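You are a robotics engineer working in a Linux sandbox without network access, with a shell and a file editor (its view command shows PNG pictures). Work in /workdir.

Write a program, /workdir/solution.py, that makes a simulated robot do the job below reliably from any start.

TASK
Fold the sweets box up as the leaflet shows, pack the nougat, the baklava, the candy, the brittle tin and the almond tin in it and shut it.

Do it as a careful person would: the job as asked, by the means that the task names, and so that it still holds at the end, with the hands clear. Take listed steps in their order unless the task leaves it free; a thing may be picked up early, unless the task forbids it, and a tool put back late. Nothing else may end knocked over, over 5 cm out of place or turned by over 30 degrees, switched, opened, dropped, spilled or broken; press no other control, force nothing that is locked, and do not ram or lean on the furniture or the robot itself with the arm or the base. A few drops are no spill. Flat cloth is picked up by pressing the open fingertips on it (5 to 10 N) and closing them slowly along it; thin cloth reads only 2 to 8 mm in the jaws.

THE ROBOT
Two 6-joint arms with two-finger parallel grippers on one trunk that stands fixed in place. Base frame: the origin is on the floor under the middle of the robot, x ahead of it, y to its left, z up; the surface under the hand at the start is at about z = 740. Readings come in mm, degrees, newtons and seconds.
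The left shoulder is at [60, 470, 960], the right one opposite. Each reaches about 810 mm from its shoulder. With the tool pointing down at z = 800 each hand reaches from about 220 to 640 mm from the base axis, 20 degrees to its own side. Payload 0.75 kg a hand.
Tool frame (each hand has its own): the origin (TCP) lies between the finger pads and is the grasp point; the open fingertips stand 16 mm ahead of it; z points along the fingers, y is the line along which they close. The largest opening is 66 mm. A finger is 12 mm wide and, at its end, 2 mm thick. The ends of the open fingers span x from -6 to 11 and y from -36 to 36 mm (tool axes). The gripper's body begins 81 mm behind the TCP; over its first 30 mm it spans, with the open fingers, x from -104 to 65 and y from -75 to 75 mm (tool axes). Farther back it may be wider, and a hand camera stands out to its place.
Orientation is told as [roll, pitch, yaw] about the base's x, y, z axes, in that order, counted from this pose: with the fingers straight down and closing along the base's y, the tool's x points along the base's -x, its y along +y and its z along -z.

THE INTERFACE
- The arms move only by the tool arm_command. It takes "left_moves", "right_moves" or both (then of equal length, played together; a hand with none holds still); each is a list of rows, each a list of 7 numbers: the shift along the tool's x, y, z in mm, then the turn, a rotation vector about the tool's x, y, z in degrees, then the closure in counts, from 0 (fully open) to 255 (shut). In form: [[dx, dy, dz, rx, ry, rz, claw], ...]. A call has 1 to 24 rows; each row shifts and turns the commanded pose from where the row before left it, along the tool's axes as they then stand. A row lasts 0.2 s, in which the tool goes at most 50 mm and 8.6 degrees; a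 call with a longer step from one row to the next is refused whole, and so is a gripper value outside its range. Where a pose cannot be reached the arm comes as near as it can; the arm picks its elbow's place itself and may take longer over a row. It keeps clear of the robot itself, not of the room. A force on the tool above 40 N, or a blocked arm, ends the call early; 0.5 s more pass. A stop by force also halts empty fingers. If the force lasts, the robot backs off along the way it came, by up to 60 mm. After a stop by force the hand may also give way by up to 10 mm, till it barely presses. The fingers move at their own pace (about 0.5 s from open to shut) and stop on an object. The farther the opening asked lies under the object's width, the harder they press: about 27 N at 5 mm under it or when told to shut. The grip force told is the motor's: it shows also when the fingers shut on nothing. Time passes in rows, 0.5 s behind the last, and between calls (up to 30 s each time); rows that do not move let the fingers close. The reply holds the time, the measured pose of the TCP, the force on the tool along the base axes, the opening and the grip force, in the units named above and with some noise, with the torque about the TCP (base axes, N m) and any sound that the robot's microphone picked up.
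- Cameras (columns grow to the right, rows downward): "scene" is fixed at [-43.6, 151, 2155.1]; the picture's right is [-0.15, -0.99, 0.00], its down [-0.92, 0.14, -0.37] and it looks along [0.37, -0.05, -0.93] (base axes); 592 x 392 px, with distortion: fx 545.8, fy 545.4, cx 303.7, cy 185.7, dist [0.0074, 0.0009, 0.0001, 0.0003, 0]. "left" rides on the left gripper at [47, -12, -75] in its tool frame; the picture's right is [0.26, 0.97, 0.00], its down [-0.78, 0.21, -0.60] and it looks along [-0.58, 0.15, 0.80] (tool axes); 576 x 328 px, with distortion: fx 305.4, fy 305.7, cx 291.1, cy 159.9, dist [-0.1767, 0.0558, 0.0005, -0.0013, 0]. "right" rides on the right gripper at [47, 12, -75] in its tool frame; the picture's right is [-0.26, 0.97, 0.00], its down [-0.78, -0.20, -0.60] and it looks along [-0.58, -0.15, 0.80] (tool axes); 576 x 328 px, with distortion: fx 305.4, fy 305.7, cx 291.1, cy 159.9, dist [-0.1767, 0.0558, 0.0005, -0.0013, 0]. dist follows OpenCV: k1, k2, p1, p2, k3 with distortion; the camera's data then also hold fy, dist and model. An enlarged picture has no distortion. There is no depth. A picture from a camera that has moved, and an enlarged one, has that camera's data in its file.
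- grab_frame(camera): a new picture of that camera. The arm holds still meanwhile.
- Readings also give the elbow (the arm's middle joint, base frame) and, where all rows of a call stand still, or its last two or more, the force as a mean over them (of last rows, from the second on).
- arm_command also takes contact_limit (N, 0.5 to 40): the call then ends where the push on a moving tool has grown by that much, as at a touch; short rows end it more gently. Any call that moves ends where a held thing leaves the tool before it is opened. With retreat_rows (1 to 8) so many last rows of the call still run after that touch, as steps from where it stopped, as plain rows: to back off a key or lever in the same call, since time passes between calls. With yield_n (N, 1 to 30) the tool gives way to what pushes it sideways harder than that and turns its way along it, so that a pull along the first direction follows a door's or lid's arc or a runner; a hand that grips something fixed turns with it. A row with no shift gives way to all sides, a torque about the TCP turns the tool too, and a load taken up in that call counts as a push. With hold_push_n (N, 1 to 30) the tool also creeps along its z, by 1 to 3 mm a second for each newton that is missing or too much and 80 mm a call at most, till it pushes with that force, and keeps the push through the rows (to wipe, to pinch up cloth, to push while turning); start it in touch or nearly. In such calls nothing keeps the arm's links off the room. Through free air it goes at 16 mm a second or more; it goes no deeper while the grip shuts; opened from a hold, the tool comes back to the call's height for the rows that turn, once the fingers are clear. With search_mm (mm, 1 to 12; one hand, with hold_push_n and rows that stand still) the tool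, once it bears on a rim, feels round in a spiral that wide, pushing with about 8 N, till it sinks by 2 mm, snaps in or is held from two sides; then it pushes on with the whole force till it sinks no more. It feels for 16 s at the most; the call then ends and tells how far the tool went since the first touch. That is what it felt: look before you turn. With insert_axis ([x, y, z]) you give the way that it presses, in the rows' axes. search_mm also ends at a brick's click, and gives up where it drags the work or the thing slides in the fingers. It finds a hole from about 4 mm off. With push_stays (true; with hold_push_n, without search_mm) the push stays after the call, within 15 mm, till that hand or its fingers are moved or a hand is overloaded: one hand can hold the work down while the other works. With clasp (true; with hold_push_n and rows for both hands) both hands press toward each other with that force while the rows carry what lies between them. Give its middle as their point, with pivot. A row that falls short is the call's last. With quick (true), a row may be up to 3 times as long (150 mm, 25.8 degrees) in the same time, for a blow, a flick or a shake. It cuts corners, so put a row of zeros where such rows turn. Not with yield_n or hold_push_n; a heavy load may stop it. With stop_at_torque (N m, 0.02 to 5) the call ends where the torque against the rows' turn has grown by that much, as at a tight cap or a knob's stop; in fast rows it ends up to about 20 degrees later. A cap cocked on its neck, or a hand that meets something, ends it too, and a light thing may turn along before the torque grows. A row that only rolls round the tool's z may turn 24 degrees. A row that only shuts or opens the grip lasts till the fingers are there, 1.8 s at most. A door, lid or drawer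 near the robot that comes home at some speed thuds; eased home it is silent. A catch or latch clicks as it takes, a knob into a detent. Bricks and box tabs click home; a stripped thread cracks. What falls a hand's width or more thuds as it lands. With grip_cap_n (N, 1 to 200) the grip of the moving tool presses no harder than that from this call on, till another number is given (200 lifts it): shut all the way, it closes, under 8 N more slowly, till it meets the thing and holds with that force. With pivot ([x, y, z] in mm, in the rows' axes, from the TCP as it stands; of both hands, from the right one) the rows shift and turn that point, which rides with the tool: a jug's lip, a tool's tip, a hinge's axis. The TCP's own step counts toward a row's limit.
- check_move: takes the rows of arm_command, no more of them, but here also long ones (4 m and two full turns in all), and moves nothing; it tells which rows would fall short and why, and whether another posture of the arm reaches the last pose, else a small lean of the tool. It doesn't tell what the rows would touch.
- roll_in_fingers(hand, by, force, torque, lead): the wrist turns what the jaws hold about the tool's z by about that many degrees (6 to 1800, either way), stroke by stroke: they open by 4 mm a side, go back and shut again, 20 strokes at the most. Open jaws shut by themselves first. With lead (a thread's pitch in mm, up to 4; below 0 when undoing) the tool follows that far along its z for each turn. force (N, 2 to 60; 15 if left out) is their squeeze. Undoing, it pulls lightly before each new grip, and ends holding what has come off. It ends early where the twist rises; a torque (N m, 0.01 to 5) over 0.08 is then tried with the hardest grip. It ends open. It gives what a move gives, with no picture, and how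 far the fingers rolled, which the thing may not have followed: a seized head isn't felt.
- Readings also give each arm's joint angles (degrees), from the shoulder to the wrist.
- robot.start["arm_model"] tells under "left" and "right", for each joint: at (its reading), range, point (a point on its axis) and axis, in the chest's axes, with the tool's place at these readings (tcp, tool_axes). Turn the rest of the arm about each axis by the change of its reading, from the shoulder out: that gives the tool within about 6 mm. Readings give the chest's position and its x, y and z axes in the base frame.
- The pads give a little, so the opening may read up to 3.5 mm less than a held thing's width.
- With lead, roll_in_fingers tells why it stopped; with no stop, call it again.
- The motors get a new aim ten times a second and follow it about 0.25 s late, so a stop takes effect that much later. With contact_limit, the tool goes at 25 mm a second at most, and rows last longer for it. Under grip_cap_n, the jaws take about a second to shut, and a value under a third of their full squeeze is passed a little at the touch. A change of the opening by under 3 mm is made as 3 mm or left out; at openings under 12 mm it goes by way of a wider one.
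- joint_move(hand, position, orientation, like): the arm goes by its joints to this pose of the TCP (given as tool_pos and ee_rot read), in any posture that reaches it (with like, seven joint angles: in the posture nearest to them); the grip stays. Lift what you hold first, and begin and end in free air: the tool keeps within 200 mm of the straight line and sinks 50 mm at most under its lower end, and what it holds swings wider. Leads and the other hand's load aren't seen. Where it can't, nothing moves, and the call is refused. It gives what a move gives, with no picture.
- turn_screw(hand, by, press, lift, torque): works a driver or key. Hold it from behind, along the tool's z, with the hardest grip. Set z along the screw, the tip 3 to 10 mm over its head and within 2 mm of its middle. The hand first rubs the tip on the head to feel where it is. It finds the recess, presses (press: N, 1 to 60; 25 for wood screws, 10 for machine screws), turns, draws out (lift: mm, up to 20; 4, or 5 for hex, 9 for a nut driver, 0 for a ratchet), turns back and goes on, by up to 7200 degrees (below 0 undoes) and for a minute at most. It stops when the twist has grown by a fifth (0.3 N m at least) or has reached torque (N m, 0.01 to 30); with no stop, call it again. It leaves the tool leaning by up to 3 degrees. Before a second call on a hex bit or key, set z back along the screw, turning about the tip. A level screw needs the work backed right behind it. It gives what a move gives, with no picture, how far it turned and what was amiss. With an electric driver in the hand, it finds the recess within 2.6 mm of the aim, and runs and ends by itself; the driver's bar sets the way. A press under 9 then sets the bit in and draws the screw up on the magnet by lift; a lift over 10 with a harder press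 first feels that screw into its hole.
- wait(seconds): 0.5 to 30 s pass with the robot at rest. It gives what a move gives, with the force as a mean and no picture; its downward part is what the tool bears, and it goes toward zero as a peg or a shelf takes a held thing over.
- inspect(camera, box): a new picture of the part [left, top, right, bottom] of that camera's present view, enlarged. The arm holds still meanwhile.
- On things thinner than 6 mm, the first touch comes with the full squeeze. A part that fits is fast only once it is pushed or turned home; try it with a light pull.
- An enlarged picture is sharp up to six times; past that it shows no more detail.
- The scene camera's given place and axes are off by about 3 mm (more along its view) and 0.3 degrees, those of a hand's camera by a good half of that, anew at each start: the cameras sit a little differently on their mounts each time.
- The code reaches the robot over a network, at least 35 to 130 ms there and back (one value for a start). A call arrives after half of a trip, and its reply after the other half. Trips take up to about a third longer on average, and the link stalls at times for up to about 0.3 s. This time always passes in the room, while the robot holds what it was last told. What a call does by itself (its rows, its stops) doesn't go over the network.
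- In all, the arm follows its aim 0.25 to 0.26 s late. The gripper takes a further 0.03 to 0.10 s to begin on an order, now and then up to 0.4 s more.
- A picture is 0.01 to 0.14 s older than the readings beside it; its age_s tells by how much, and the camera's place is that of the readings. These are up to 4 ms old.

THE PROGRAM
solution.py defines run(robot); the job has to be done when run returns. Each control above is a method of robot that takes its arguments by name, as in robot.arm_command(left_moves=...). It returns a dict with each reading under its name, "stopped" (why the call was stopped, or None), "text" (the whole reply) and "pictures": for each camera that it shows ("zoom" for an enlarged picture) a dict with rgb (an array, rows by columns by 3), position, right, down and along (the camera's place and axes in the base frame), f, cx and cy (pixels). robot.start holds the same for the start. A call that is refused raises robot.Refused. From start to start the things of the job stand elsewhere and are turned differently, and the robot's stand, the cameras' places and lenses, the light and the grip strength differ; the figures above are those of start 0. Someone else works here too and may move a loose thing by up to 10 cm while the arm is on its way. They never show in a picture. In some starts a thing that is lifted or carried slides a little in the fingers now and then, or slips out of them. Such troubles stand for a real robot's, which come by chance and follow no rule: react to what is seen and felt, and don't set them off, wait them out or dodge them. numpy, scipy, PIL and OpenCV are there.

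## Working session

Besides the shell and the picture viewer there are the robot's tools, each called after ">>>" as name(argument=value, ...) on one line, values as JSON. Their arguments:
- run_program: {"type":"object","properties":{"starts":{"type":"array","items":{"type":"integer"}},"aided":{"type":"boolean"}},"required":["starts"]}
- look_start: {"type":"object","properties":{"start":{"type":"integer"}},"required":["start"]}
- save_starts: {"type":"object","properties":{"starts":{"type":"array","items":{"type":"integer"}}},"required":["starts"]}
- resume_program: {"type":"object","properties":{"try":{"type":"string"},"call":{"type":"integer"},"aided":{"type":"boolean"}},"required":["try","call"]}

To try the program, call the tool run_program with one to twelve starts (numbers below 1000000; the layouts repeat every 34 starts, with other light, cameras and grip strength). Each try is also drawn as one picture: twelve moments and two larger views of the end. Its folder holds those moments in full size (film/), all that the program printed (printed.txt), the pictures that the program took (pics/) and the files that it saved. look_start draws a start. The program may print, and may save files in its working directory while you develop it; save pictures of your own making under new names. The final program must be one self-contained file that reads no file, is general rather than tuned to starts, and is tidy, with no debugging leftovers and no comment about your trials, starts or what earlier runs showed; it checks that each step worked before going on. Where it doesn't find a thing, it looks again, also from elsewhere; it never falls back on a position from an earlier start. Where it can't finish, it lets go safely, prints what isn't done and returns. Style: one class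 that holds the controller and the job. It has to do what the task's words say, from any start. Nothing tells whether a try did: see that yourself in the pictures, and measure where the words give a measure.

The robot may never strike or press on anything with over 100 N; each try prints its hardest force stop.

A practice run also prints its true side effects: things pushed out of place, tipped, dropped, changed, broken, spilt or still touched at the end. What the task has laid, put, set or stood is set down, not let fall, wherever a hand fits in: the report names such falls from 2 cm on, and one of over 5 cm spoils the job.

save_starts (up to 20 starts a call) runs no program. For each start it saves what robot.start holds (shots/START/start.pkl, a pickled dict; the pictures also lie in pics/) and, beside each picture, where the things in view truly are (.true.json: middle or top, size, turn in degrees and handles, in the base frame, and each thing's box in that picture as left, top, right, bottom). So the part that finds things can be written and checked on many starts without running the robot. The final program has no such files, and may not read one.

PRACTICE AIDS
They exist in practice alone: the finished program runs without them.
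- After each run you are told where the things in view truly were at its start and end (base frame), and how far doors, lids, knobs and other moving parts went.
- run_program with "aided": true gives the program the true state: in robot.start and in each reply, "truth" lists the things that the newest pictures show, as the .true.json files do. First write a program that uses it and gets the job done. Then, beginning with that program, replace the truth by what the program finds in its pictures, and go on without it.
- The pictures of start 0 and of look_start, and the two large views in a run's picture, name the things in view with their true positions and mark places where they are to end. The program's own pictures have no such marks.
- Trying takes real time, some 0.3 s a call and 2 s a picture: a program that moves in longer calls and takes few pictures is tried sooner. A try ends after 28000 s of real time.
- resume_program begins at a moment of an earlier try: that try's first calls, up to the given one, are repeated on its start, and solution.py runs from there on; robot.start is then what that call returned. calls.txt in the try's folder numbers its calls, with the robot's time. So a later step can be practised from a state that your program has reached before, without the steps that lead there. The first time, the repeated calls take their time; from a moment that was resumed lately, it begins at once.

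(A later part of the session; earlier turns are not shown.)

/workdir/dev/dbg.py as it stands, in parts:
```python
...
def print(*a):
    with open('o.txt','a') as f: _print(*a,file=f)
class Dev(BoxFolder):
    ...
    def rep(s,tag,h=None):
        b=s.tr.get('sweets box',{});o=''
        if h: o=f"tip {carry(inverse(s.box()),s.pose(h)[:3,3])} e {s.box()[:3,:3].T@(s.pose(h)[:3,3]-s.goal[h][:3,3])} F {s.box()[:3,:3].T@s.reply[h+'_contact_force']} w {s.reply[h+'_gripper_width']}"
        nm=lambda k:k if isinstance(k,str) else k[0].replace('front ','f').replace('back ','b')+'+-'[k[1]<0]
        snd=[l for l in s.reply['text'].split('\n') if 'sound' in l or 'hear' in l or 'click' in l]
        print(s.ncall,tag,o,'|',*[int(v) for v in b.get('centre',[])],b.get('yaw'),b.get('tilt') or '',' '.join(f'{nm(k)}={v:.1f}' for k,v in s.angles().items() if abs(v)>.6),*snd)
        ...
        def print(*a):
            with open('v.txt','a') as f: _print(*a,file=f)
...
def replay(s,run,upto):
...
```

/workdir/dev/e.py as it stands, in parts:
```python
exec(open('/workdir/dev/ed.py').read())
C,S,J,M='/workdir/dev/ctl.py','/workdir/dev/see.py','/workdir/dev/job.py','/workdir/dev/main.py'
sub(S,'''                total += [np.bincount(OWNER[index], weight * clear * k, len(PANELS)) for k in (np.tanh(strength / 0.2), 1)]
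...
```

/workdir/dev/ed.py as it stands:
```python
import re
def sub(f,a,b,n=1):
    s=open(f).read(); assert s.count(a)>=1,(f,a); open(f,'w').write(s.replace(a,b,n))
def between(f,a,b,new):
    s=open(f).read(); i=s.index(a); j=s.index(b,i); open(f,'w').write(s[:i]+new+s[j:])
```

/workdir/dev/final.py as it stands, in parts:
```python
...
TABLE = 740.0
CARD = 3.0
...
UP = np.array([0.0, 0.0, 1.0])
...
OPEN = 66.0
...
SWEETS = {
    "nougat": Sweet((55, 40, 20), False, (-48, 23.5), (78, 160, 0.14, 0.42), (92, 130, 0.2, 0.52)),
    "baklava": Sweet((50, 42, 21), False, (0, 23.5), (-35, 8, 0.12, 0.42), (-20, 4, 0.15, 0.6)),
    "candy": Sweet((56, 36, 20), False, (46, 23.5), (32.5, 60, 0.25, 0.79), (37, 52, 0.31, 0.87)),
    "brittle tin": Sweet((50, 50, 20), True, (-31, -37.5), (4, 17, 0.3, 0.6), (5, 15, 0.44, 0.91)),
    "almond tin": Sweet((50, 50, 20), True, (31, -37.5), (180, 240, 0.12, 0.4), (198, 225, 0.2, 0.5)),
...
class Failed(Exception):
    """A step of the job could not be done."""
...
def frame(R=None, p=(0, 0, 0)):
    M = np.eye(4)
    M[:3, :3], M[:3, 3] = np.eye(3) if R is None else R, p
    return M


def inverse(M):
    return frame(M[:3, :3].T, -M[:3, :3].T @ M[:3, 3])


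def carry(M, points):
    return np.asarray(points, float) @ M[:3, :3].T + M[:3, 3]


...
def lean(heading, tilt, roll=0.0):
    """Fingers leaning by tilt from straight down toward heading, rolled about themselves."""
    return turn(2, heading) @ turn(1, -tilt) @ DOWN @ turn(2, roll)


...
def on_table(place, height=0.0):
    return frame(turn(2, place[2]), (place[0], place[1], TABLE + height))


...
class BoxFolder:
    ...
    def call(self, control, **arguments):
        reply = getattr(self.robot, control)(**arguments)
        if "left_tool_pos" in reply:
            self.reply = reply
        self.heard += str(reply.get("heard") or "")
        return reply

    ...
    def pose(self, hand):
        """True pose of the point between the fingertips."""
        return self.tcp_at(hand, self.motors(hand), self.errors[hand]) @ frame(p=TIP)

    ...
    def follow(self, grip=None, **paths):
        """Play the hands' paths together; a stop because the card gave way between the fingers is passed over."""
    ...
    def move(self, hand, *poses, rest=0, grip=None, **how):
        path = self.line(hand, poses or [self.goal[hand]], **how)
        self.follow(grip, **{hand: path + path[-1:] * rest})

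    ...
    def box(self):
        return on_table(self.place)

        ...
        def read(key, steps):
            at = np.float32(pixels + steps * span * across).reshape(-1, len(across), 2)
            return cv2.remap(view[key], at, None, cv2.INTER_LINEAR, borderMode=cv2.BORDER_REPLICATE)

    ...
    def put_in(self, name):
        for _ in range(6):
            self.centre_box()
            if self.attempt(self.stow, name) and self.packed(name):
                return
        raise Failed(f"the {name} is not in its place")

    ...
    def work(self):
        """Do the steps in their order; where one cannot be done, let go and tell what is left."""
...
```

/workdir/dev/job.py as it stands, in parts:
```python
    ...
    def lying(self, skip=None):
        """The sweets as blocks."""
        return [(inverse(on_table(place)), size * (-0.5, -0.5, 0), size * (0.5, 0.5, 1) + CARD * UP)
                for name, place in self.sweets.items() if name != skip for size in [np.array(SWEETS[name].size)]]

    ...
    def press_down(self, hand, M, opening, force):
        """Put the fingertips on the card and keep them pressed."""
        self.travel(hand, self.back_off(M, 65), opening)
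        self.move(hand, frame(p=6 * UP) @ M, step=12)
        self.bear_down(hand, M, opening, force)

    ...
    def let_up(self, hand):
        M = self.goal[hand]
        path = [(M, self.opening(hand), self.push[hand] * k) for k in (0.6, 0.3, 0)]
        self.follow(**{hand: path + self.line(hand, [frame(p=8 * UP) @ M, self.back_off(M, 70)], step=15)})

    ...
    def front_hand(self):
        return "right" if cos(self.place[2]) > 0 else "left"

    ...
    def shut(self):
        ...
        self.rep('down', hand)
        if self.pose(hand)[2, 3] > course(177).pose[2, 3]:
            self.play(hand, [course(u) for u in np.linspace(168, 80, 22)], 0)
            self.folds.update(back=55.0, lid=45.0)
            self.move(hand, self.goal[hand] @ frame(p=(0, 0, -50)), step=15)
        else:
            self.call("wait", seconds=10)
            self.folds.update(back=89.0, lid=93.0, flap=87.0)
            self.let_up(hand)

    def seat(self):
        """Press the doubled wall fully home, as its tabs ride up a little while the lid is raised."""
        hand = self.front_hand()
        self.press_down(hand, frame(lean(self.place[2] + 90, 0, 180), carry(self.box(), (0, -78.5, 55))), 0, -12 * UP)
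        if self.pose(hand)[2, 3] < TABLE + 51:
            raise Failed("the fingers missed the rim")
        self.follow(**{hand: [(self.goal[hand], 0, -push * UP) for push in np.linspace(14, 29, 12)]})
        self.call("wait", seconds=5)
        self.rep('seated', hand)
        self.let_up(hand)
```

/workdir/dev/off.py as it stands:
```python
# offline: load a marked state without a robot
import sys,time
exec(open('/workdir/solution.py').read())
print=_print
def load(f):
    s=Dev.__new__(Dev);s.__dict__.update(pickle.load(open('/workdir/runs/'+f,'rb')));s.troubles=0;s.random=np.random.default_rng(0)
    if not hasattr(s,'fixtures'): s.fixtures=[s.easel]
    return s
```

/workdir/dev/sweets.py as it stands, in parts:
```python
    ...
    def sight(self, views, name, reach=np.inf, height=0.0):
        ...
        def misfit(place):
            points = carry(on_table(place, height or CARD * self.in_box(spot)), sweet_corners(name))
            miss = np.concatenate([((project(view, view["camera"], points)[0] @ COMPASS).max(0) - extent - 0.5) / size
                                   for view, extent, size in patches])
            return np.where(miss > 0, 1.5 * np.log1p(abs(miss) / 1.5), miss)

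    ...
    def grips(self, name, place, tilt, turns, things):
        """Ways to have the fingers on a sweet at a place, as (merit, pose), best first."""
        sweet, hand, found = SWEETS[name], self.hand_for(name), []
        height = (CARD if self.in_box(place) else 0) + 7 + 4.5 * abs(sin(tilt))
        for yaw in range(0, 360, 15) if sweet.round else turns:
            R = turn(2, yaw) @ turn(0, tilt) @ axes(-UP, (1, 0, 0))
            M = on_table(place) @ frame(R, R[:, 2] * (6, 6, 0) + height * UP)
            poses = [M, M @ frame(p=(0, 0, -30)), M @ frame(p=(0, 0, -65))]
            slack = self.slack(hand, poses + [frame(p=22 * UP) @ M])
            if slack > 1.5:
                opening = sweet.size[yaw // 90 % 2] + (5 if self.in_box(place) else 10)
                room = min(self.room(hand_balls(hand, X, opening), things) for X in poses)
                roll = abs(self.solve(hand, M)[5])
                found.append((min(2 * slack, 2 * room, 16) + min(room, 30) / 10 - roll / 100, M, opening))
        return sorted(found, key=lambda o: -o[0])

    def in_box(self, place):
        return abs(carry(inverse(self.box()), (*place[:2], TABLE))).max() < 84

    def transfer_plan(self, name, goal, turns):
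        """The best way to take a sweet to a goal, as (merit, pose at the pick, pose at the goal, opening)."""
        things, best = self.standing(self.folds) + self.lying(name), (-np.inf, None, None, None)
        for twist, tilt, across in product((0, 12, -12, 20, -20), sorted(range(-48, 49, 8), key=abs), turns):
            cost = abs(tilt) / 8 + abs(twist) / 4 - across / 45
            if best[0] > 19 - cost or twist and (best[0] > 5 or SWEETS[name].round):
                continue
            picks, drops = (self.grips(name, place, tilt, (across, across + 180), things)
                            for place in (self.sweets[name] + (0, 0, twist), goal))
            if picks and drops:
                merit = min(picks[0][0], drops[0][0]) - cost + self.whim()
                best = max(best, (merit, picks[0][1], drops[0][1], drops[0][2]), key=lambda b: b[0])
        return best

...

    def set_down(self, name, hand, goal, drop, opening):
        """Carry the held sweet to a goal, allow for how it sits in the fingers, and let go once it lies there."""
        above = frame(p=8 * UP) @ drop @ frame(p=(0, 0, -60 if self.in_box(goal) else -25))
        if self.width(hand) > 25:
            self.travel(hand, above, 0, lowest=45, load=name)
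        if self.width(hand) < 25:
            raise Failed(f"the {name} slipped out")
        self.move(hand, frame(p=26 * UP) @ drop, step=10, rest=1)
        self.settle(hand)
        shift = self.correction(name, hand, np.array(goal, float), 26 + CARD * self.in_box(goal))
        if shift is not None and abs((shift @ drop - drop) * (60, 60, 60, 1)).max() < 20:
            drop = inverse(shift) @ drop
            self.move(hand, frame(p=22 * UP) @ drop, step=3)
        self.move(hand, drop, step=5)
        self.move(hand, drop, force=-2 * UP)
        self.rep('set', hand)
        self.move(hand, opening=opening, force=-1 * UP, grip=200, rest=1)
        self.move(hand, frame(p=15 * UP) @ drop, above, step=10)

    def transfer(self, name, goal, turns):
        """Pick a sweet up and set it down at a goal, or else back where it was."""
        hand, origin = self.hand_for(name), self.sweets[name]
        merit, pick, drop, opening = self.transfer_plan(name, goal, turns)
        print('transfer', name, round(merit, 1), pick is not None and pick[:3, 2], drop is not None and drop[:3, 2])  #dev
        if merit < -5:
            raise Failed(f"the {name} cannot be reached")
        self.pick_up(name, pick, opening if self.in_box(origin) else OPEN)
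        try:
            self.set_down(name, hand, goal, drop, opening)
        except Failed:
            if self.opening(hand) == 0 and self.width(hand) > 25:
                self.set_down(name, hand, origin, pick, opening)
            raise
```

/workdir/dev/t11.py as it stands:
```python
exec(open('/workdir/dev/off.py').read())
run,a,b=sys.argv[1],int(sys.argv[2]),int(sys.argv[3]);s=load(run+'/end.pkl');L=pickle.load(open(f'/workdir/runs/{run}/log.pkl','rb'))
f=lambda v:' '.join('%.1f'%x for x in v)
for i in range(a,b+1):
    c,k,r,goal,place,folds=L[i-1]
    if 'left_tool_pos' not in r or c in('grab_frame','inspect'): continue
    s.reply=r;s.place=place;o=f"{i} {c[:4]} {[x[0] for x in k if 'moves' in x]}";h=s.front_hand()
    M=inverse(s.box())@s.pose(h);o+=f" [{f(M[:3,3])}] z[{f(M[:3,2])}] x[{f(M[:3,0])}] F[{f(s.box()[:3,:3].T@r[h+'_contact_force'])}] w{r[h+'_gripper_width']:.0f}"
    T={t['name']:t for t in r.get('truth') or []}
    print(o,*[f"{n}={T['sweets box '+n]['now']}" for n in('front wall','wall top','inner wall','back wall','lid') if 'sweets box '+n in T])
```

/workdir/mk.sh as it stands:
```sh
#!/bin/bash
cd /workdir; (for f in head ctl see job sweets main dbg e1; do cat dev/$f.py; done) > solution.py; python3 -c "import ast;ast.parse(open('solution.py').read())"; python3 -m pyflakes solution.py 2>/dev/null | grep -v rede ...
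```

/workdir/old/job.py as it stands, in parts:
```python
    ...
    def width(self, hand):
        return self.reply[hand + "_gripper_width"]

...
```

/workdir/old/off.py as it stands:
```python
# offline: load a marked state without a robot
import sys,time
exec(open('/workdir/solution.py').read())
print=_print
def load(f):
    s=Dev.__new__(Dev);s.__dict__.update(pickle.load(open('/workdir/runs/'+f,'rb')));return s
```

```bash
cd /workdir; for r in runs/068_*; do echo $r; grep -h "Trouble" $r/o.txt | cut -c1-120 | sort | uniq -c; grep -h "seated" $r/o.txt | cut -c1-170; done; python3 dev/t11.py 068_start111 -40 0 | cut -c1-200 | cut -d' ' -f1-7,18-
```

```text
runs/068_start105
1136 seated tip [  0.2 -79.5  54.2] e [ 0.1 -0.1 -1. ] F [ 2.8  2.8 22. ] w 0.0 | 389 -11 741 -3.0  rim=86.8 flap=86.0 inner=93.6 front=89.5 fear-=89.6 fear+=89.6 lid=92.
runs/068_start106
1012 seated tip [ -1.5 -78.4  53.5] e [-0.1 -0.2 -0.7] F [ 1.3  1.5 22.7] w 0.0 | 394 -9 741 0.0  rim=85.7 flap=86.6 inner=94.2 front=89.5 fear-=89.6 fear+=89.6 lid=92.4 
runs/068_start107
1026 seated tip [ -0.5 -79.6  54. ] e [-0.3 -0.3 -1.1] F [ 1.3  0.8 22.5] w 0.0 | 396 -6 741 2.0  rim=85.8 flap=87.7 inner=93.4 front=89.4 fear-=89.6 fear+=89.6 lid=91.8 
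runs/068_start109
1082 seated tip [ -0.2 -78.8  52.5] e [-0.   0.2 -1.3] F [-0.2  0.2 24.6] w 0.0 | 392 -7 741 2.0  rim=89.6 inner=90.9 front=89.5 flap=85.8 fear-=89.6 fear+=89.6 lid=92.8 
runs/068_start110
      1 Trouble: the brittle tin slipped out
1065 seated tip [ -1.1 -79.2  54.1] e [ 0.  -0.4 -0.8] F [ 2.   1.7 23.4] w 0.0 | 396 -12 741 0.0  rim=87.1 flap=86.5 inner=93.4 front=89.5 fear-=89.6 fear+=89.6 lid=91.8
runs/068_start111
      1 Trouble: the nougat is not where it was
1118 seated tip [  0.9 -79.5  53.4] e [ 0.4 -0.7 -1.4] F [ 2.2  0.8 27.6] w 0.0 | 392 -13 741 -2.0  rim=89.1 flap=88.5 front=90.4 inner=91.5 fear-=89.9 fear+=89.9 lid=89.
runs/068_start112
      1 Trouble: stopped in row 9 (right hand): the force on the tool passed its limit at 40 N (the readings are from after the 
      3 Trouble: the candy is not where it was
      1 Trouble: the candy slipped out
runs/068_start114
      1 Trouble: the brittle tin is not where it was
1097 seated tip [ -0.8 -78.   55.2] e [-0.5 -0.4 -1.3] F [ 2.6  2.4 21.7] w 0.0 | 398 -8 741 2.0  rim=81.9 flap=87.0 inner=97.6 front=89.5 fear-=89.6 fear+=89.6 lid=92.2 
runs/068_start115
      1 Trouble: the candy is not where it was
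1135 seated tip [ -0.3 -78.4  53.3] e [-0.1  0.  -1.8] F [ 2.7  3.9 25.4] w 0.0 | 398 -16 741 -1.0  rim=90.0 flap=85.3 front=89.5 inner=90.5 fear-=89.6 fear+=89.6 lid=93.
runs/068_start117
1099 seated tip [  0.2 -80.8  53.8] e [ 0.2 -1.2 -1.5] F [-2.5  2.7 26.8] w 0.0 | 389 16 741 -180.0  rim=89.6 flap=87.9 front=89.5 inner=90.9 fear-=89.6 fear+=89.6 lid=90
-40 arm_ ['r'] [-0.9 -66.1 53.4] z[-0.0 wall=89.6 wall top=77.5 inner wall=101.5 lid=55.5
-39 arm_ ['r', 'l'] [-1.0 -65.6 52.2] front wall=89.6 wall top=77.5 inner wall=101.5 lid=59.7
-38 arm_ ['r', 'l'] [-0.2 -67.9 50.1] front wall=89.6 wall top=77.5 inner wall=101.5 lid=61.9
-37 arm_ ['r', 'l'] [-5.0 -63.9 48.5] front wall=89.6 wall top=77.5 inner wall=101.5 lid=69.6
-36 arm_ ['r', 'l'] [-6.1 -65.0 46.9] front wall=89.6 wall top=77.5 inner wall=101.5 lid=74.4
-35 arm_ ['r', 'l'] [-5.4 -65.7 49.4] front wall=89.6 wall top=77.5 inner wall=101.5 lid=77.3
-34 arm_ ['r', 'l'] [-4.3 -66.0 51.2] front wall=89.5 wall top=77.5 inner wall=101.5 lid=78.9
-33 arm_ ['r'] [-1.6 -94.3 117.0] z[-0.0 top=77.5 inner wall=101.5 back wall=90.3 lid=84.4
-32 arm_ ['l'] [-1.7 -94.6 117.3] z[-0.0 top=77.5 inner wall=101.5 back wall=90.5 lid=91.9
-31 arm_ ['l'] [-1.8 -94.7 117.4] z[-0.0 top=77.5 inner wall=101.5 back wall=90.4 lid=92.0
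-30 wait [] [-1.4 -95.6 118.2] z[-0.0 top=77.5 inner wall=101.5 back wall=90.2 lid=92.2
-29 arm_ ['l'] [-1.4 -95.7 118.4] z[-0.0 wall=89.6 wall top=77.5 inner wall=101.5 back wall=90.1 lid=92.2
-28 arm_ ['l'] [-1.4 -95.8 118.6] z[-0.0 wall=89.6 wall top=77.5 inner wall=101.5 lid=92.2
-27 arm_ ['l'] [-1.3 -95.9 118.7] z[-0.0 wall=89.6 wall top=77.5 inner wall=101.5 lid=92.2
-26 arm_ ['r'] [-68.0 -154.0 273.9] z[0.0 wall=89.6 wall top=77.5 inner wall=101.5 lid=92.2
-25 arm_ ['r'] [-67.5 -152.8 261.5] z[0.0 wall=89.6 wall top=77.5 inner wall=101.5 lid=92.2
-22 arm_ ['l', 'r'] [56.2 -264.0 233.2] front wall=89.6 wall top=77.5 inner wall=101.5 lid=92.2
-19 arm_ ['r'] [13.3 -104.5 136.8] z[-0.0 wall=89.6 wall top=77.5 inner wall=101.5 lid=92.2
-18 arm_ ['r'] [0.4 -79.7 121.6] z[0.0 wall=89.6 wall top=77.5 inner wall=101.5 lid=92.2
-17 arm_ ['r'] [-0.5 -80.3 61.1] z[0.0 wall=89.6 wall top=77.5 inner wall=101.5 lid=92.2
-16 arm_ ['r'] [0.1 -79.6 61.6] z[0.0 wall=89.6 wall top=77.5 inner wall=101.5 lid=92.2
-15 arm_ ['r'] [1.0 -78.7 62.3] z[0.0 wall=89.6 wall top=77.5 inner wall=101.5 lid=92.2
-14 arm_ ['r'] [0.7 -77.8 62.2] z[0.0 wall=89.6 wall top=77.5 inner wall=101.5 lid=92.2
-13 arm_ ['r'] [0.6 -78.7 54.8] z[0.0 wall=89.6 wall top=77.5 inner wall=101.5 lid=91.4
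-12 arm_ ['r'] [1.0 -78.8 54.8] z[0.0 wall=89.6 wall top=77.5 inner wall=101.5 lid=91.4
-11 arm_ ['r'] [0.9 -79.5 53.6] z[0.0 wall=90.4 wall top=87.8 inner wall=92.7 lid=89.9
-10 wait [] [0.9 -79.5 53.4] z[0.0 wall=90.4 wall top=89.1 inner wall=91.5 lid=89.8
-9 arm_ ['r'] [1.0 -79.2 121.7] z[-0.0 wall=89.4 wall top=87.7 inner wall=91.5 lid=89.0
-8 arm_ ['l'] [1.4 -78.7 122.5] z[-0.0 wall=89.4 wall top=87.7 inner wall=91.5 lid=89.0
-7 arm_ ['l'] [1.5 -78.6 122.9] z[-0.0 wall=89.4 wall top=87.7 inner wall=91.5 lid=89.0
-6 arm_ ['r'] [-68.5 -153.0 272.0] z[0.0 wall=89.4 wall top=87.7 inner wall=91.5 lid=89.0
-5 arm_ ['r'] [-68.6 -152.0 260.3] z[0.0 wall=89.4 wall top=87.7 inner wall=91.5 lid=89.0
-2 arm_ ['l', 'r'] [55.4 -263.2 230.6] front wall=89.4 wall top=87.7 inner wall=91.5 lid=89.0
```

```bash
cd /workdir; python3 - <<'E'
import glob,re
S={'nougat':(55,40),'baklava':(50,42),'candy':(56,36),'brittle':(50,50),'almond':(50,50)}
n=0
for run in sorted(glob.glob('/workdir/runs/059_*')+glob.glob('/workdir/runs/06[018]_*')):
    L=open(run+'/o.txt').read().split('\n');name=None
    for i,l in enumerate(L):
        if l.startswith('transfer'): name=l.split()[1];tl=l
        m=re.match(r'\d+ grip .* w ([\d.]+)',l)
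        if m:
            n+=1;w=float(m[1])
            if min(abs(w-a) for a in S[name])>2: print(run[14:],'ASKEW',tl[:70],w)
        if 'slipped out' in l:
            nx=[x for x in L[i:i+14] if 'SWEET '+name in x][:1];pv=[x for x in L[i-6:i] if 'SWEET '+name in x][-1:]
            print(run[14:],'SLIP',name,[x[x.index('true'):] for x in pv+nx])
print(n)
E
```

```text
059_start10 ASKEW transfer candy 5.0 [ 0.5 -0.5 -0.8] [ 0.6 -0.  -0.8] 62.1
059_start13 SLIP baklava ['true [501.0, 351.0, 750.0, 89.0, 0]', 'true [503.0, 349.0, 750.0, 93.0, 0]']
059_start36 SLIP nougat ['true [328.0, 375.0, 750.0, -90.0, 0]', 'true [329.0, 374.0, 750.0, -94.0, 0]']
059_start36 SLIP nougat ['true [329.0, 374.0, 750.0, -94.0, 0]', 'true [328.0, 374.0, 750.0, -94.0, 0]']
059_start36 SLIP almond ['true [511.0, -445.0, 750.0, -58.0, 0]', 'true [511.0, -445.0, 750.0, -63.0, 0]']
061_start23 ASKEW transfer candy 8.9 [ 0.3  0.2 -0.9] [ 0.4  0.  -0.9] 58.9
061_start86 SLIP candy ['true [442.0, 332.0, 750.0, 8.0, 0]', 'true [441.0, 334.0, 750.0, 11.0, 0]']
068_start110 SLIP brittle ['true [363.0, -302.0, 750.0, 104.0, 0]', 'true [360.0, -299.0, 750.0, 108.0, 0]']
068_start112 ASKEW transfer candy 6.0 [ 0.5 -0.5 -0.8] [ 0.6  0.  -0.8] 63.4
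068_start112 ASKEW transfer candy 5.5 [ 0.1 -0.  -1. ] [ 0.1  0.  -1. ] 59.8
068_start112 SLIP candy ['true [402.0, 24.0, 774.0, -106.0, 1]', 'true [408.0, 45.0, 771.0, 70.0, 90]']
268
```

```bash
cd /workdir; cat > /tmp/p.py <<'E'
J='/workdir/dev/job.py';Mn='/workdir/dev/main.py';S='/workdir/dev/sweets.py'
exec(open('/workdir/dev/ed.py').read())
# a sweet on top of another
sub(S,'height or CARD * self.in_box(spot)','height or self.level(name, spot)')
sub(S,'height = (CARD if self.in_box(place) else 0) + 7','height = self.level(name, place) + 7')
sub(S,'''    def transfer_plan(''','''    def level(self, name, place):
        """How high a sweet lies at a place: on the table, on the box's floor, or on one that was packed before it."""
        under = [SWEETS[other].size[2] for other in list(SWEETS)[:list(SWEETS).index(name)]
                 if other in self.sweets and np.linalg.norm(self.sweets[other][:2] - place[:2]) < 32]
        return self.in_box(place) * (CARD + max(under, default=0))

    def transfer_plan(''')
sub(J,'''        return [(inverse(on_table(place)), size * (-0.5, -0.5, 0), size * (0.5, 0.5, 1) + CARD * UP)
''','''        return [(inverse(on_table(place, self.level(name, place))), size * (-0.5, -0.5, -1), size * (0.5, 0.5, 1))
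''')
# no askew grips on the way into the box
sub(S,'''        for twist, tilt, across in product((0, 12, -12, 20, -20), sorted(range(-48, 49, 8), key=abs), turns):
            cost = abs(tilt) / 8 + abs(twist) / 4 - across / 45
            if best[0] > 19 - cost or twist and (best[0] > 5 or SWEETS[name].round):
                continue
''','''        square = SWEETS[name].round or self.in_box(goal) and not self.in_box(self.sweets[name])
        for twist, tilt, across in product((0, 12, -12, 20, -20), sorted(range(-48, 49, 8), key=abs), turns):
            cost = abs(tilt) / 8 + abs(twist) / 4 - across / 45
            if best[0] > 19 - cost or twist and (best[0] > 5 or square) or abs(twist) > 12 + across:
                continue
''')
between(S,'''        if shift is not None and abs((shift @ drop''','''    def transfer(self''','''        if shift is not None and abs((shift @ drop - drop) * (60, 60, 60, 1)).max() < 20:
            drop = inverse(shift) @ drop
            self.move(hand, frame(p=22 * UP) @ drop, step=3)
        elif shift is not None and wary:
            raise Failed(f"the {name} sits askew in the fingers")
        self.move(hand, drop, step=5)
        self.move(hand, drop, force=-2 * UP)
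        self.rep('set', hand)
        if wary and self.pose(hand)[2, 3] > drop[2, 3] + 7:
            raise Failed(f"the {name} does not go down")
        self.move(hand, opening=np.clip(self.width(hand) + 5, opening, OPEN), force=-1 * UP, grip=200, rest=1)
        self.move(hand, frame(p=15 * UP) @ drop, above, step=10)

''')
sub(S,'def set_down(self, name, hand, goal, drop, opening):','def set_down(self, name, hand, goal, drop, opening, wary=False):')
sub(S,'''            self.set_down(name, hand, goal, drop, opening)
        except''','''            self.set_down(name, hand, goal, drop, opening, self.in_box(goal) and not self.in_box(origin))
        except''')
between(J,'    def seat(self):','        self.let_up(hand)\n' if 0 else '        self.rep(\'seated\', hand)','''    def seat(self):
        """Press home the doubled wall, whose tabs ride up a little while the lid is raised, and then the lid."""
        hand, R = self.front_hand(), lean(self.place[2] + 90, 0, 180)
        self.press_down(hand, frame(R, carry(self.box(), (0, -78.5, 55))), 0, -12 * UP)
        if self.pose(hand)[2, 3] < TABLE + 51:
            raise Failed("the fingers missed the rim")
        self.follow(**{hand: [(self.goal[hand], 0, -push * UP) for push in np.linspace(14, 32, 12)]})
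        self.call("wait", seconds=5)
''')
s=open(J).read()
open(J,'w').write(s.rstrip('\n')+'''
        lid = frame(R, carry(self.box(), (0, -50, 47)))
        self.move(hand, frame(p=25 * UP) @ lid)
        self.move(hand, lid, step=4)
        self.move(hand, lid, force=-6 * UP, rest=2)
        self.call("wait", seconds=15)
        self.rep('lid', hand)
        self.let_up(hand)
''')
E
python3 /tmp/p.py; tail -20 dev/job.py; grep -h " down tip" runs/068_*/o.txt | grep lid=9 | cut -c1-130; grep -h " set tip" runs/06[018]_*/o.txt | sed 's/.* e \[\([^]]*\)\].*/\1/' | awk '{print int($3+10.5)-10}' | sort -n | uniq -c
```

```text
            self.folds.update(back=89.0, lid=93.0, flap=87.0)
            self.let_up(hand)

    def seat(self):
        """Press home the doubled wall, whose tabs ride up a little while the lid is raised, and then the lid."""
        hand, R = self.front_hand(), lean(self.place[2] + 90, 0, 180)
        self.press_down(hand, frame(R, carry(self.box(), (0, -78.5, 55))), 0, -12 * UP)
        if self.pose(hand)[2, 3] < TABLE + 51:
            raise Failed("the fingers missed the rim")
        self.follow(**{hand: [(self.goal[hand], 0, -push * UP) for push in np.linspace(14, 32, 12)]})
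        self.call("wait", seconds=5)
        self.rep('seated', hand)
        self.let_up(hand)
        lid = frame(R, carry(self.box(), (0, -50, 47)))
        self.move(hand, frame(p=25 * UP) @ lid)
        self.move(hand, lid, step=4)
        self.move(hand, lid, force=-6 * UP, rest=2)
        self.call("wait", seconds=15)
        self.rep('lid', hand)
        self.let_up(hand)
1115 down tip [ 0.1 -9.4 55.2] e [ 0.1  1.8 -0.9] F [ 1.1 -1.4  2. ] w 0.0 | 389 -11 741 -3.0  lid=92.9 rim=76.6 flap=87.0 wing-=8
991 down tip [ -1.2 -11.5  53.7] e [-1.2 -0.3 -2.4] F [ 1.6 -1.9  5.4] w 0.0 | 394 -9 741 0.0  lid=93.6 rim=80.0 wing-=88.6 flap=8
1007 down tip [ 2.4 -8.7 54.8] e [ 2.4  2.5 -1.4] F [ 1.5 -1.7  4.8] w 0.0 | 397 -6 741 2.0  lid=92.0 rim=78.9 wing+=91.6 flap=88.
1063 down tip [  0.6 -10.3  52.9] e [ 0.6  0.9 -3.2] F [ 2.  -1.2  5. ] w 0.0 | 393 -7 741 2.0  lid=92.6 rim=76.8 flap=87.6 wing-=
1044 down tip [  1.4 -12.   54.2] e [ 1.4 -0.8 -1.9] F [ 2.1 -1.8  5.5] w 0.0 | 396 -12 741 0.0  lid=92.1 rim=79.6 flap=88.2 inner
1097 down tip [  2.  -12.3  53.9] e [ 2.  -1.1 -2.2] F [ 1.4 -1.4  7.5] w 0.0 | 392 -13 741 -2.0  lid=92.0 rim=77.5 flap=88.3 inne
1076 down tip [  4.1 -12.1  53.9] e [ 4.1 -0.9 -2.3] F [ 1.  -1.4  7.2] w 0.0 | 398 -8 741 2.0  lid=92.1 rim=73.2 flap=88.2 wing-=
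1114 down tip [-0.2 -9.1 54. ] e [-0.2  2.1 -2.1] F [ 1.1 -1.9  5.3] w 0.0 | 398 -16 741 -1.0  lid=93.7 rim=74.0 wing-=89.2 back=8
1078 down tip [-3.  -8.5 53.9] e [-3.   2.7 -2.2] F [-0.7  0.1  6.7] w 0.0 | 389 16 741 -180.0  lid=93.0 rim=75.8 wing+=88.7 back=
      2 -3
      2 -2
     16 -1
     57 0
     67 1
     36 2
      8 3
      5 4
      2 5
      2 8
```

```bash
cd /workdir; grep -A3 " set tip" runs/06[018]_*/o.txt | awk '/ set tip/{match($0,/ e \[[^]]*\]/);s=substr($0,RSTART+4,RLENGTH-5);n=split(s,a," ");show=(a[3]>3.5)} show' | grep -v share | cut -c6-170
python3 - <<'E'
exec(open('/workdir/dev/ed.py').read())
sub('/workdir/dev/job.py','(0, -50, 47)','(0, -50, 49)');sub('/workdir/dev/job.py','force=-6 * UP, rest=2','force=-5 * UP, rest=2')
E
cat > dev/e1.py <<'E'
STATE='068_start112/step5.pkl';FIRST=5
def exp(s):
    replay(s,'068_start112',959)
    s.sweets.update(nougat=np.array([348.4,15.9,90.4]),baklava=np.array([393.8,16.7,90.9]),candy=np.array([402.5,17.3,73.9]))
    s.put_in('candy');s.work()
E
./mk.sh
```

```text
060_start16/o.txt:898 set tip [ 2.3 24.7 17.9] e [ 2.3 -1.3  7.9] F [-2.8  5.2  2.7] w 49.5 | 389 -10 741 2.0  bear+=84.6 back=39.1 side+=88.7 bear-=85.0 side-=88.7 
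060_start16/o.txt-903 SWEET baklava  [389.3  17.   92. ] 0.8 true [389.0, 15.0, 753.0, 92.0, 0]
060_start16/o.txt-912 SEE [389.7  -7.9   2.2] err [0.7 2.1 0.1] back=40 lid=10(11) bear-=89(85) wing-=82(89)

060_start20/o.txt:835 set tip [47.9 26.4 15. ] e [-0.5  0.2  3.7] F [-1.3  3.5  0.8] w 55.4 | 399 -12 741 -1.0  side+=88.7 bear+=86.3 back=39.5 fear+=89.6 inner=101.
060_start20/o.txt-840 SWEET candy  [436.9  15.3  88.3] 0.5 true [445.0, 14.0, 753.0, -92.0, 0]
060_start20/o.txt-849 SEE [390.8 -10.7  -1.5] err [-8.3  1.1 -0.3] bear-=88(84)

060_start49/o.txt:816 set tip [-56.4 -16.1  19. ] e [-1.4  1.5  7.8] F [ 2.9 -4.3  4.3] w 54.6 | 388 8 741 -178.0  side-=88.7 fear-=89.6 inner=100.7 rim=78.4 front=8
060_start49/o.txt-821 SWEET nougat  [441.1  27.   93.7] 0.9 true [439.0, 28.0, 753.0, -86.0, 0]
060_start49/o.txt-830 SEE [ 390.4    6.5 -177.9] err [ 2.3 -1.5 -0.2] back=40 lid=9(9)

060_start49/o.txt:971 set tip [-32.1  38.3  13.8] e [-1.1 -1.7  3.8] F [0.6 1.5 2.8] w 48.9 | 388 8 741 -178.0  bear-=85.0 side-=88.7 back=39.0 bear+=84.4 inner=100.
060_start49/o.txt-976 SWEET brittle tin  [412.1 -24.4 -12.5] 10.0 true [420.0, -31.0, 753.0, -98.0, 0]
060_start49/o.txt-found brittle tin scene [422.  -30.6 294.9] 1.7
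060_start49/o.txt-980 SWEET brittle tin  [424.3 -32.7 -14.4] 0.5 true [420.0, -31.0, 753.0, -98.0, 0]

061_start85/o.txt:953 set tip [ 32.3 -33.3  15. ] e [0.9 1.6 5. ] F [1.1 1.6 4.8] w 49.1 | 388 -8 741 2.0  fear+=89.6 inner=100.6 side+=88.7 front=89.6 rim=78.4 fear
061_start85/o.txt-958 SWEET almond tin  [420.6 -38.8  21. ] 0.5 true [421.0, -40.0, 753.0, 156.0, 0]
061_start85/o.txt-967 SEE [387.2  -6.    2.3] err [-0.7  1.8 -0.3] flap=77(80) wing-=80(89)

061_start86/o.txt:917 set tip [  3.5 -20.2  15.4] e [ 1.  -0.5  4.8] F [ 3.8 -4.7  4.9] w 49.6 | 392 7 741 -178.0  inner=101.8 front=89.6 rim=77.1 fear-=89.6 side+=8
061_start86/o.txt-922 SWEET baklava  [390.1  25.3  92.1] 0.8 true [387.0, 24.0, 753.0, -88.0, 0]
061_start86/o.txt-931 SEE [392.1   5.8 182.3] err [ 0.2 -1.1  0.6] front=87(90) back=41 lid=11(11)

061_start89/o.txt:847 set tip [-47.1  25.5  13.7] e [0.9 0.1 3.7] F [-2.1  3.  -1. ] w 54.5 | 388 -6 741 1.0  side-=88.7 bear-=86.2 back=39.7 fear-=89.6 inner=99.9 r
061_start89/o.txt-852 SWEET nougat  [339.9  17.4  89.5] 1.1 true [337.0, 18.0, 753.0, 89.0, 0]

061_start89/o.txt:919 set tip [49.9 25.5 14.8] e [0.9 0.9 4.2] F [-1.3  1.  -0.3] w 55.7 | 388 -6 741 1.0  side+=88.7 bear+=84.6 back=39.7 fear+=89.6 inner=99.9 bear
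061_start89/o.txt-924 SWEET candy  [436.5  19.2  88.9] 0.5 true [434.0, 19.0, 753.0, -91.0, 0]

068_start112/o.txt:942 set tip [50.3 26.6 16.6] e [0.5 0.6 3.7] F [-0.9  2.3  0.1] w 63.0 | 399 -5 741 1.0  side+=88.6 bear+=84.4 back=36.3 fear+=89.6 inner=105.8 be
068_start112/o.txt-947 SWEET candy  [397.3  20.   75.1] 3.2 true [402.0, 25.0, 774.0, -106.0, 0]
068_start112/o.txt-950 SWEET candy  [410.   13.1  73.5] 3.5 true [402.0, 25.0, 774.0, -106.0, 0]
```

>>> resume_program(try="068_start112", call=959, aided=true)

```text
start 112: the program ran to its end; ended at 2149 s after 287 calls; force stops 1, the hardest at 40 N; side effects: none; picture: runs/069_start112/film.png
truly, at the start (base frame, mm): sweets box middle [433.0, -131.0, 741.0], turned 6.0 degrees; nougat middle [568.0, 225.0, 750.0], turned -166.0 degrees; sweets box inside top [433.0, -129.0, 743.0], turned 6.0 degrees; baklava middle [422.0, 321.0, 750.0], turned 78.0 degrees; candy middle [704.0, 298.0, 750.0], turned -155.0 degrees; brittle tin middle [615.0, -404.0, 750.0], turned 37.0 degrees; almond tin middle [630.0, -302.0, 750.0], turned 75.0 degrees; sweets box front wall middle [445.0, -240.0, 741.0], turned to -0.0 degrees (shut 90.0, open 0.0); sweets box wall top middle [448.0, -268.0, 741.0], turned to -0.0 degrees (shut 90.0, open 0.0); sweets box inner wall middle [451.0, -295.0, 741.0], turned to -0.0 degrees (shut 90.0, open 0.0); sweets box left front ear middle [337.0, -252.0, 741.0], turned to -0.0 degrees (shut 90.0, open 0.0); sweets box right front ear middle [554.0, -228.0, 741.0], turned to -0.0 degrees (shut 90.0, open 0.0); sweets box left side middle [324.0, -143.0, 741.0], turned to -0.0 degrees (shut 90.0, open 0.0); sweets box right side middle [541.0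, -119.0, 741.0], turned to 0.0 degrees (shut 90.0, open 0.0); sweets box left lid wing middle [311.0, 73.0, 741.0], turned to 0.0 degrees (shut 90.0, open 0.0); sweets box back wall middle [421.0, -22.0, 741.0], turned to -0.0 degrees (shut 90.0, open 0.0)
truly, at the end (base frame, mm): sweets box middle [403.0, -10.0, 741.0], turned 2.0 degrees; nougat middle [350.0, 14.0, 753.0], turned 88.0 degrees; sweets box inside top [403.0, -9.0, 743.0], turned 2.0 degrees; baklava middle [399.0, 14.0, 753.0], turned 91.0 degrees; candy middle [445.0, 16.0, 753.0], turned -89.0 degrees; brittle tin middle [372.0, -49.0, 753.0], turned 118.0 degrees; almond tin middle [432.0, -48.0, 753.0], turned -35.0 degrees; sweets box wall top middle [405.0, -91.0, 792.0], turned to 89.8 degrees (shut 90.0, open 0.0); sweets box front wall middle [405.0, -95.0, 767.0], turned to 89.4 degrees (shut 90.0, open 0.0); sweets box inner wall middle [405.0, -88.0, 767.0], turned to 89.4 degrees (shut 90.0, open 0.0); sweets box lid middle [403.0, -3.0, 788.0], turned to 94.7 degrees (shut 90.0, open 0.0); sweets box right side middle [487.0, -8.0, 767.0], turned to 89.7 degrees (shut 90.0, open 0.0); sweets box right back ear middle [457.0, 72.0, 767.0], turned to 89.4 degrees (shut 90.0, open 0.0); sweets box back wall middle [401.0, 75.0, 767.0], turned to 87.7 degrees (shut 90.0, open 0.0); sweets box right lid wing middle [482.0, -4.0, 769.0], turned to 92.3 degrees (shut 90.0, open 0.0); sweets box left side middle [319.0, -13.0, 767.0], turned to 89.7 degrees (shut 90.0, open 0.0)
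truly, parts that move: sweets box front wall turns from 90 (shut) to 0 (open) degrees: -0 at the start, -0.2 to 91.3 on the way, 89.4 at the end; sweets box wall top turns from 90 (shut) to 0 (open) degrees: -0 at the start, -0.2 to 91.2 on the way, 89.8 at the end; sweets box inner wall turns from 90 (shut) to 0 (open) degrees: -0 at the start, -0 to 122.8 on the way, 89.4 at the end; sweets box left front ear turns from 90 (shut) to 0 (open) degrees: -0 at the start, -16.2 to 139.5 on the way, 89.6 at the end; sweets box right front ear turns from 90 (shut) to 0 (open) degrees: -0 at the start, -14.4 to 140.1 on the way, 89.6 at the end; sweets box left side turns from 90 (shut) to 0 (open) degrees: -0 at the start, -0 to 142 on the way, 89.7 at the end; sweets box right side turns from 90 (shut) to 0 (open) degrees: 0 at the start, 0 to 141.5 on the way, 89.7 at the end; sweets box left lid wing turns from 90 (shut) to 0 (open) degrees: 0 at the start, 0 to 160.9 on the way, 89.2 at the end
```

```bash
cd /workdir; R=runs/$(ls runs | tail -1); echo $R; grep -v share $R/o.txt | cut -c1-150 | head -24; echo ...; tail -8 $R/o.txt | cut -c1-200
```

```text
runs/069_start112
962 SWEET candy  [400.4  22.3  74.3] 0.7 true [402.0, 25.0, 774.0, -106.0, 0]
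transfer candy 15.3 [ 0.1 -0.  -1. ] [ 0.1  0.  -1. ]
965 SWEET candy  [400.8  22.3  74.7] 0.6 true [402.0, 25.0, 774.0, -106.0, 0]
971 grip 5.0 tip [ 6.  29.7 31.9] e [-0.2 -0.2  0.3] F [-1.2  1.5  4.2] w 55.7 | 399 -5 741 1.0  bear+=84.4 back=36.3 bear-=83.8 side+=88.6 side-=88.5
978 SWEET candy 29.0 [442.5  20.2  91.7] 0.8 true [444.0, 23.0, 779.0, -89.0, 0]
981 set tip [44.7 24.7 11.1] e [-1.1 -0.   0.5] F [-0.4 -0.6 -0.1] w 55.7 | 399 -5 741 1.0  side+=88.6 bear+=84.4 back=36.3 fear+=89.6 inner=105.8 bea
986 SWEET candy  [439.   18.3  89.8] 0.4 true [441.0, 21.0, 753.0, -90.0, 0]
995 SEE [395.9  -7.7   1. ] err [-3.3 -3.  -0.2] rim=80(73) inner=99(106) side-=85(88) bear-=88(84) wing-=85(89)
998 SWEET nougat  [346.6  16.3  87.6] 1.0 true [347.0, 20.0, 753.0, 87.0, 0]
1007 SEE [396.3  -8.    1.1] err [-2.8 -3.3 -0.1] rim=80(73) inner=99(106) side-=85(88) bear-=88(84)
1010 SWEET baklava  [387.9  16.   85.5] 1.1 true [388.0, 19.0, 753.0, 87.0, 0]
transfer baklava 17.2 [ 0.  0. -1.] [ 0.  0. -1.]
1013 SWEET baklava  [388.8  16.8  88.2] 1.1 true [388.0, 19.0, 753.0, 87.0, 0]
1019 grip 4.0 tip [-7.4 24.6  9.2] e [-0.4 -0.3 -0.8] F [ 3.2 -5.8 -0.1] w 49.9 | 399 -5 741 1.0  bear-=83.8 back=36.3 side-=88.5 bear+=84.4 side+=88.
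1026 SWEET baklava 29.0 [395.4  20.1  90.1] 0.8 true [396.0, 23.0, 779.0, 90.0, 0]
1029 set tip [-0.9 23.8  9.3] e [-1.3 -0.  -0.7] F [-1.6  2.5 -0.5] w 49.9 | 399 -5 741 1.0  back=36.2 bear+=84.4 bear-=83.8 side+=88.6 side-=88.5 inn
1034 SWEET baklava  [393.7  16.1  90.6] 0.9 true [395.0, 20.0, 753.0, 91.0, 0]
1043 SEE [396.3  -7.7   1.1] err [-2.9 -3.  -0.1] rim=80(73) inner=99(106) side-=85(88) bear-=88(84) wing-=85(89)
1046 SWEET candy  [438.6  18.6  89.9] 0.5 true [441.0, 21.0, 753.0, -90.0, 0]
1055 SEE [396.2  -7.8   1.1] err [-3.  -3.1 -0.1] rim=80(73) inner=99(106) side-=85(88) bear-=88(84) wing-=85(89)
1058 SWEET brittle tin  [ 613.9 -408.    11.2] 0.4 true [615.0, -404.0, 750.0, 37.0, 0]
transfer brittle tin 16.7 [ 0.  0. -1.] [ 0.  0. -1.]
1061 SWEET brittle tin  [ 614.3 -407.7   11.8] 0.5 true [615.0, -404.0, 750.0, 37.0, 0]
1067 grip 7.4 tip [ 213.  -402.7    7.7] e [2.5 1.1 0.7] F [0.2 0.9 3.4] w 49.0 | 399 -5 741 1.0  flap=79.9 wing+=92.4 lid=16.7 wing-=89.3 back=36.2 b
...
1222 SEE [400.7 -13.3   1.5] err [-2.3 -2.9 -0. ] rim=80(73) inner=99(106) back=89 side+=89(90) side-=90(90)
1231 seated tip [ -0.3 -79.   53.5] e [ 0.4 -0.7 -1.9] F [-0.2  0.8 29.5] w 0.0 | 403 -10 741 2.0  rim=91.2 flap=86.3 front=89.5 inner=89.3 fear-=89.6 fear+=89.6 lid=92.0 wing-=89.2 wing+=92.4
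1236 lid tip [  0.1 -51.6  48.5] e [ 0.1 -1.6 -0.5] F [-0.8 -2.6  4. ] w 0.0 | 403 -10 741 2.0  rim=89.8 inner=89.4 flap=85.1 front=89.4 lid=94.7 fear+=89.6 fear-=89.6 wing+=92.3 wing-=89.2
  share 0.60
1246 SEE [400.7 -13.5   1.6] err [-2.3 -3.2  0.1] rim=80(90) inner=99(89) back=85 lid=96(95) flap=65(85) side-=94(90) wing-=84(89)
MARK step7 call 1246 t 2148.6 real 2519
The box is folded, packed and shut.
MARK end call 1246 t 2148.6 real 2519
```

```bash
cd /workdir; python3 - <<'E'
exec(open('/workdir/dev/ed.py').read())
J='/workdir/dev/job.py'
sub('/workdir/dev/sweets.py','drop[2, 3] + 7:','drop[2, 3] + 11:')
sub(J,'''        self.let_up(hand)
        lid = frame(R, carry(self.box(), (0, -50, 49)))
''','''        lid = frame(R, carry(self.box(), (0, -50, self.pose(hand)[2, 3] - TABLE - 2)))
        self.let_up(hand)
''')
sub(J,'force=-5 * UP, rest=2','force=-4 * UP, rest=2')
E
printf 'STATE=None;FIRST=0\ndef exp(s): s.work()\n' > dev/e1.py; ./mk.sh; python3 dev/fin.py
```

```text
unused in search_blank {'total'}
missing set() 2047 lines
['print("Trouble:", trouble)', 'print("Trouble:", trouble)', 'print(f"Stopped, because {trouble}. Not done: {\', \'.join(what for what, _ in steps[i:])}.")', 'print("The box is folded, packed and shut.")']
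```

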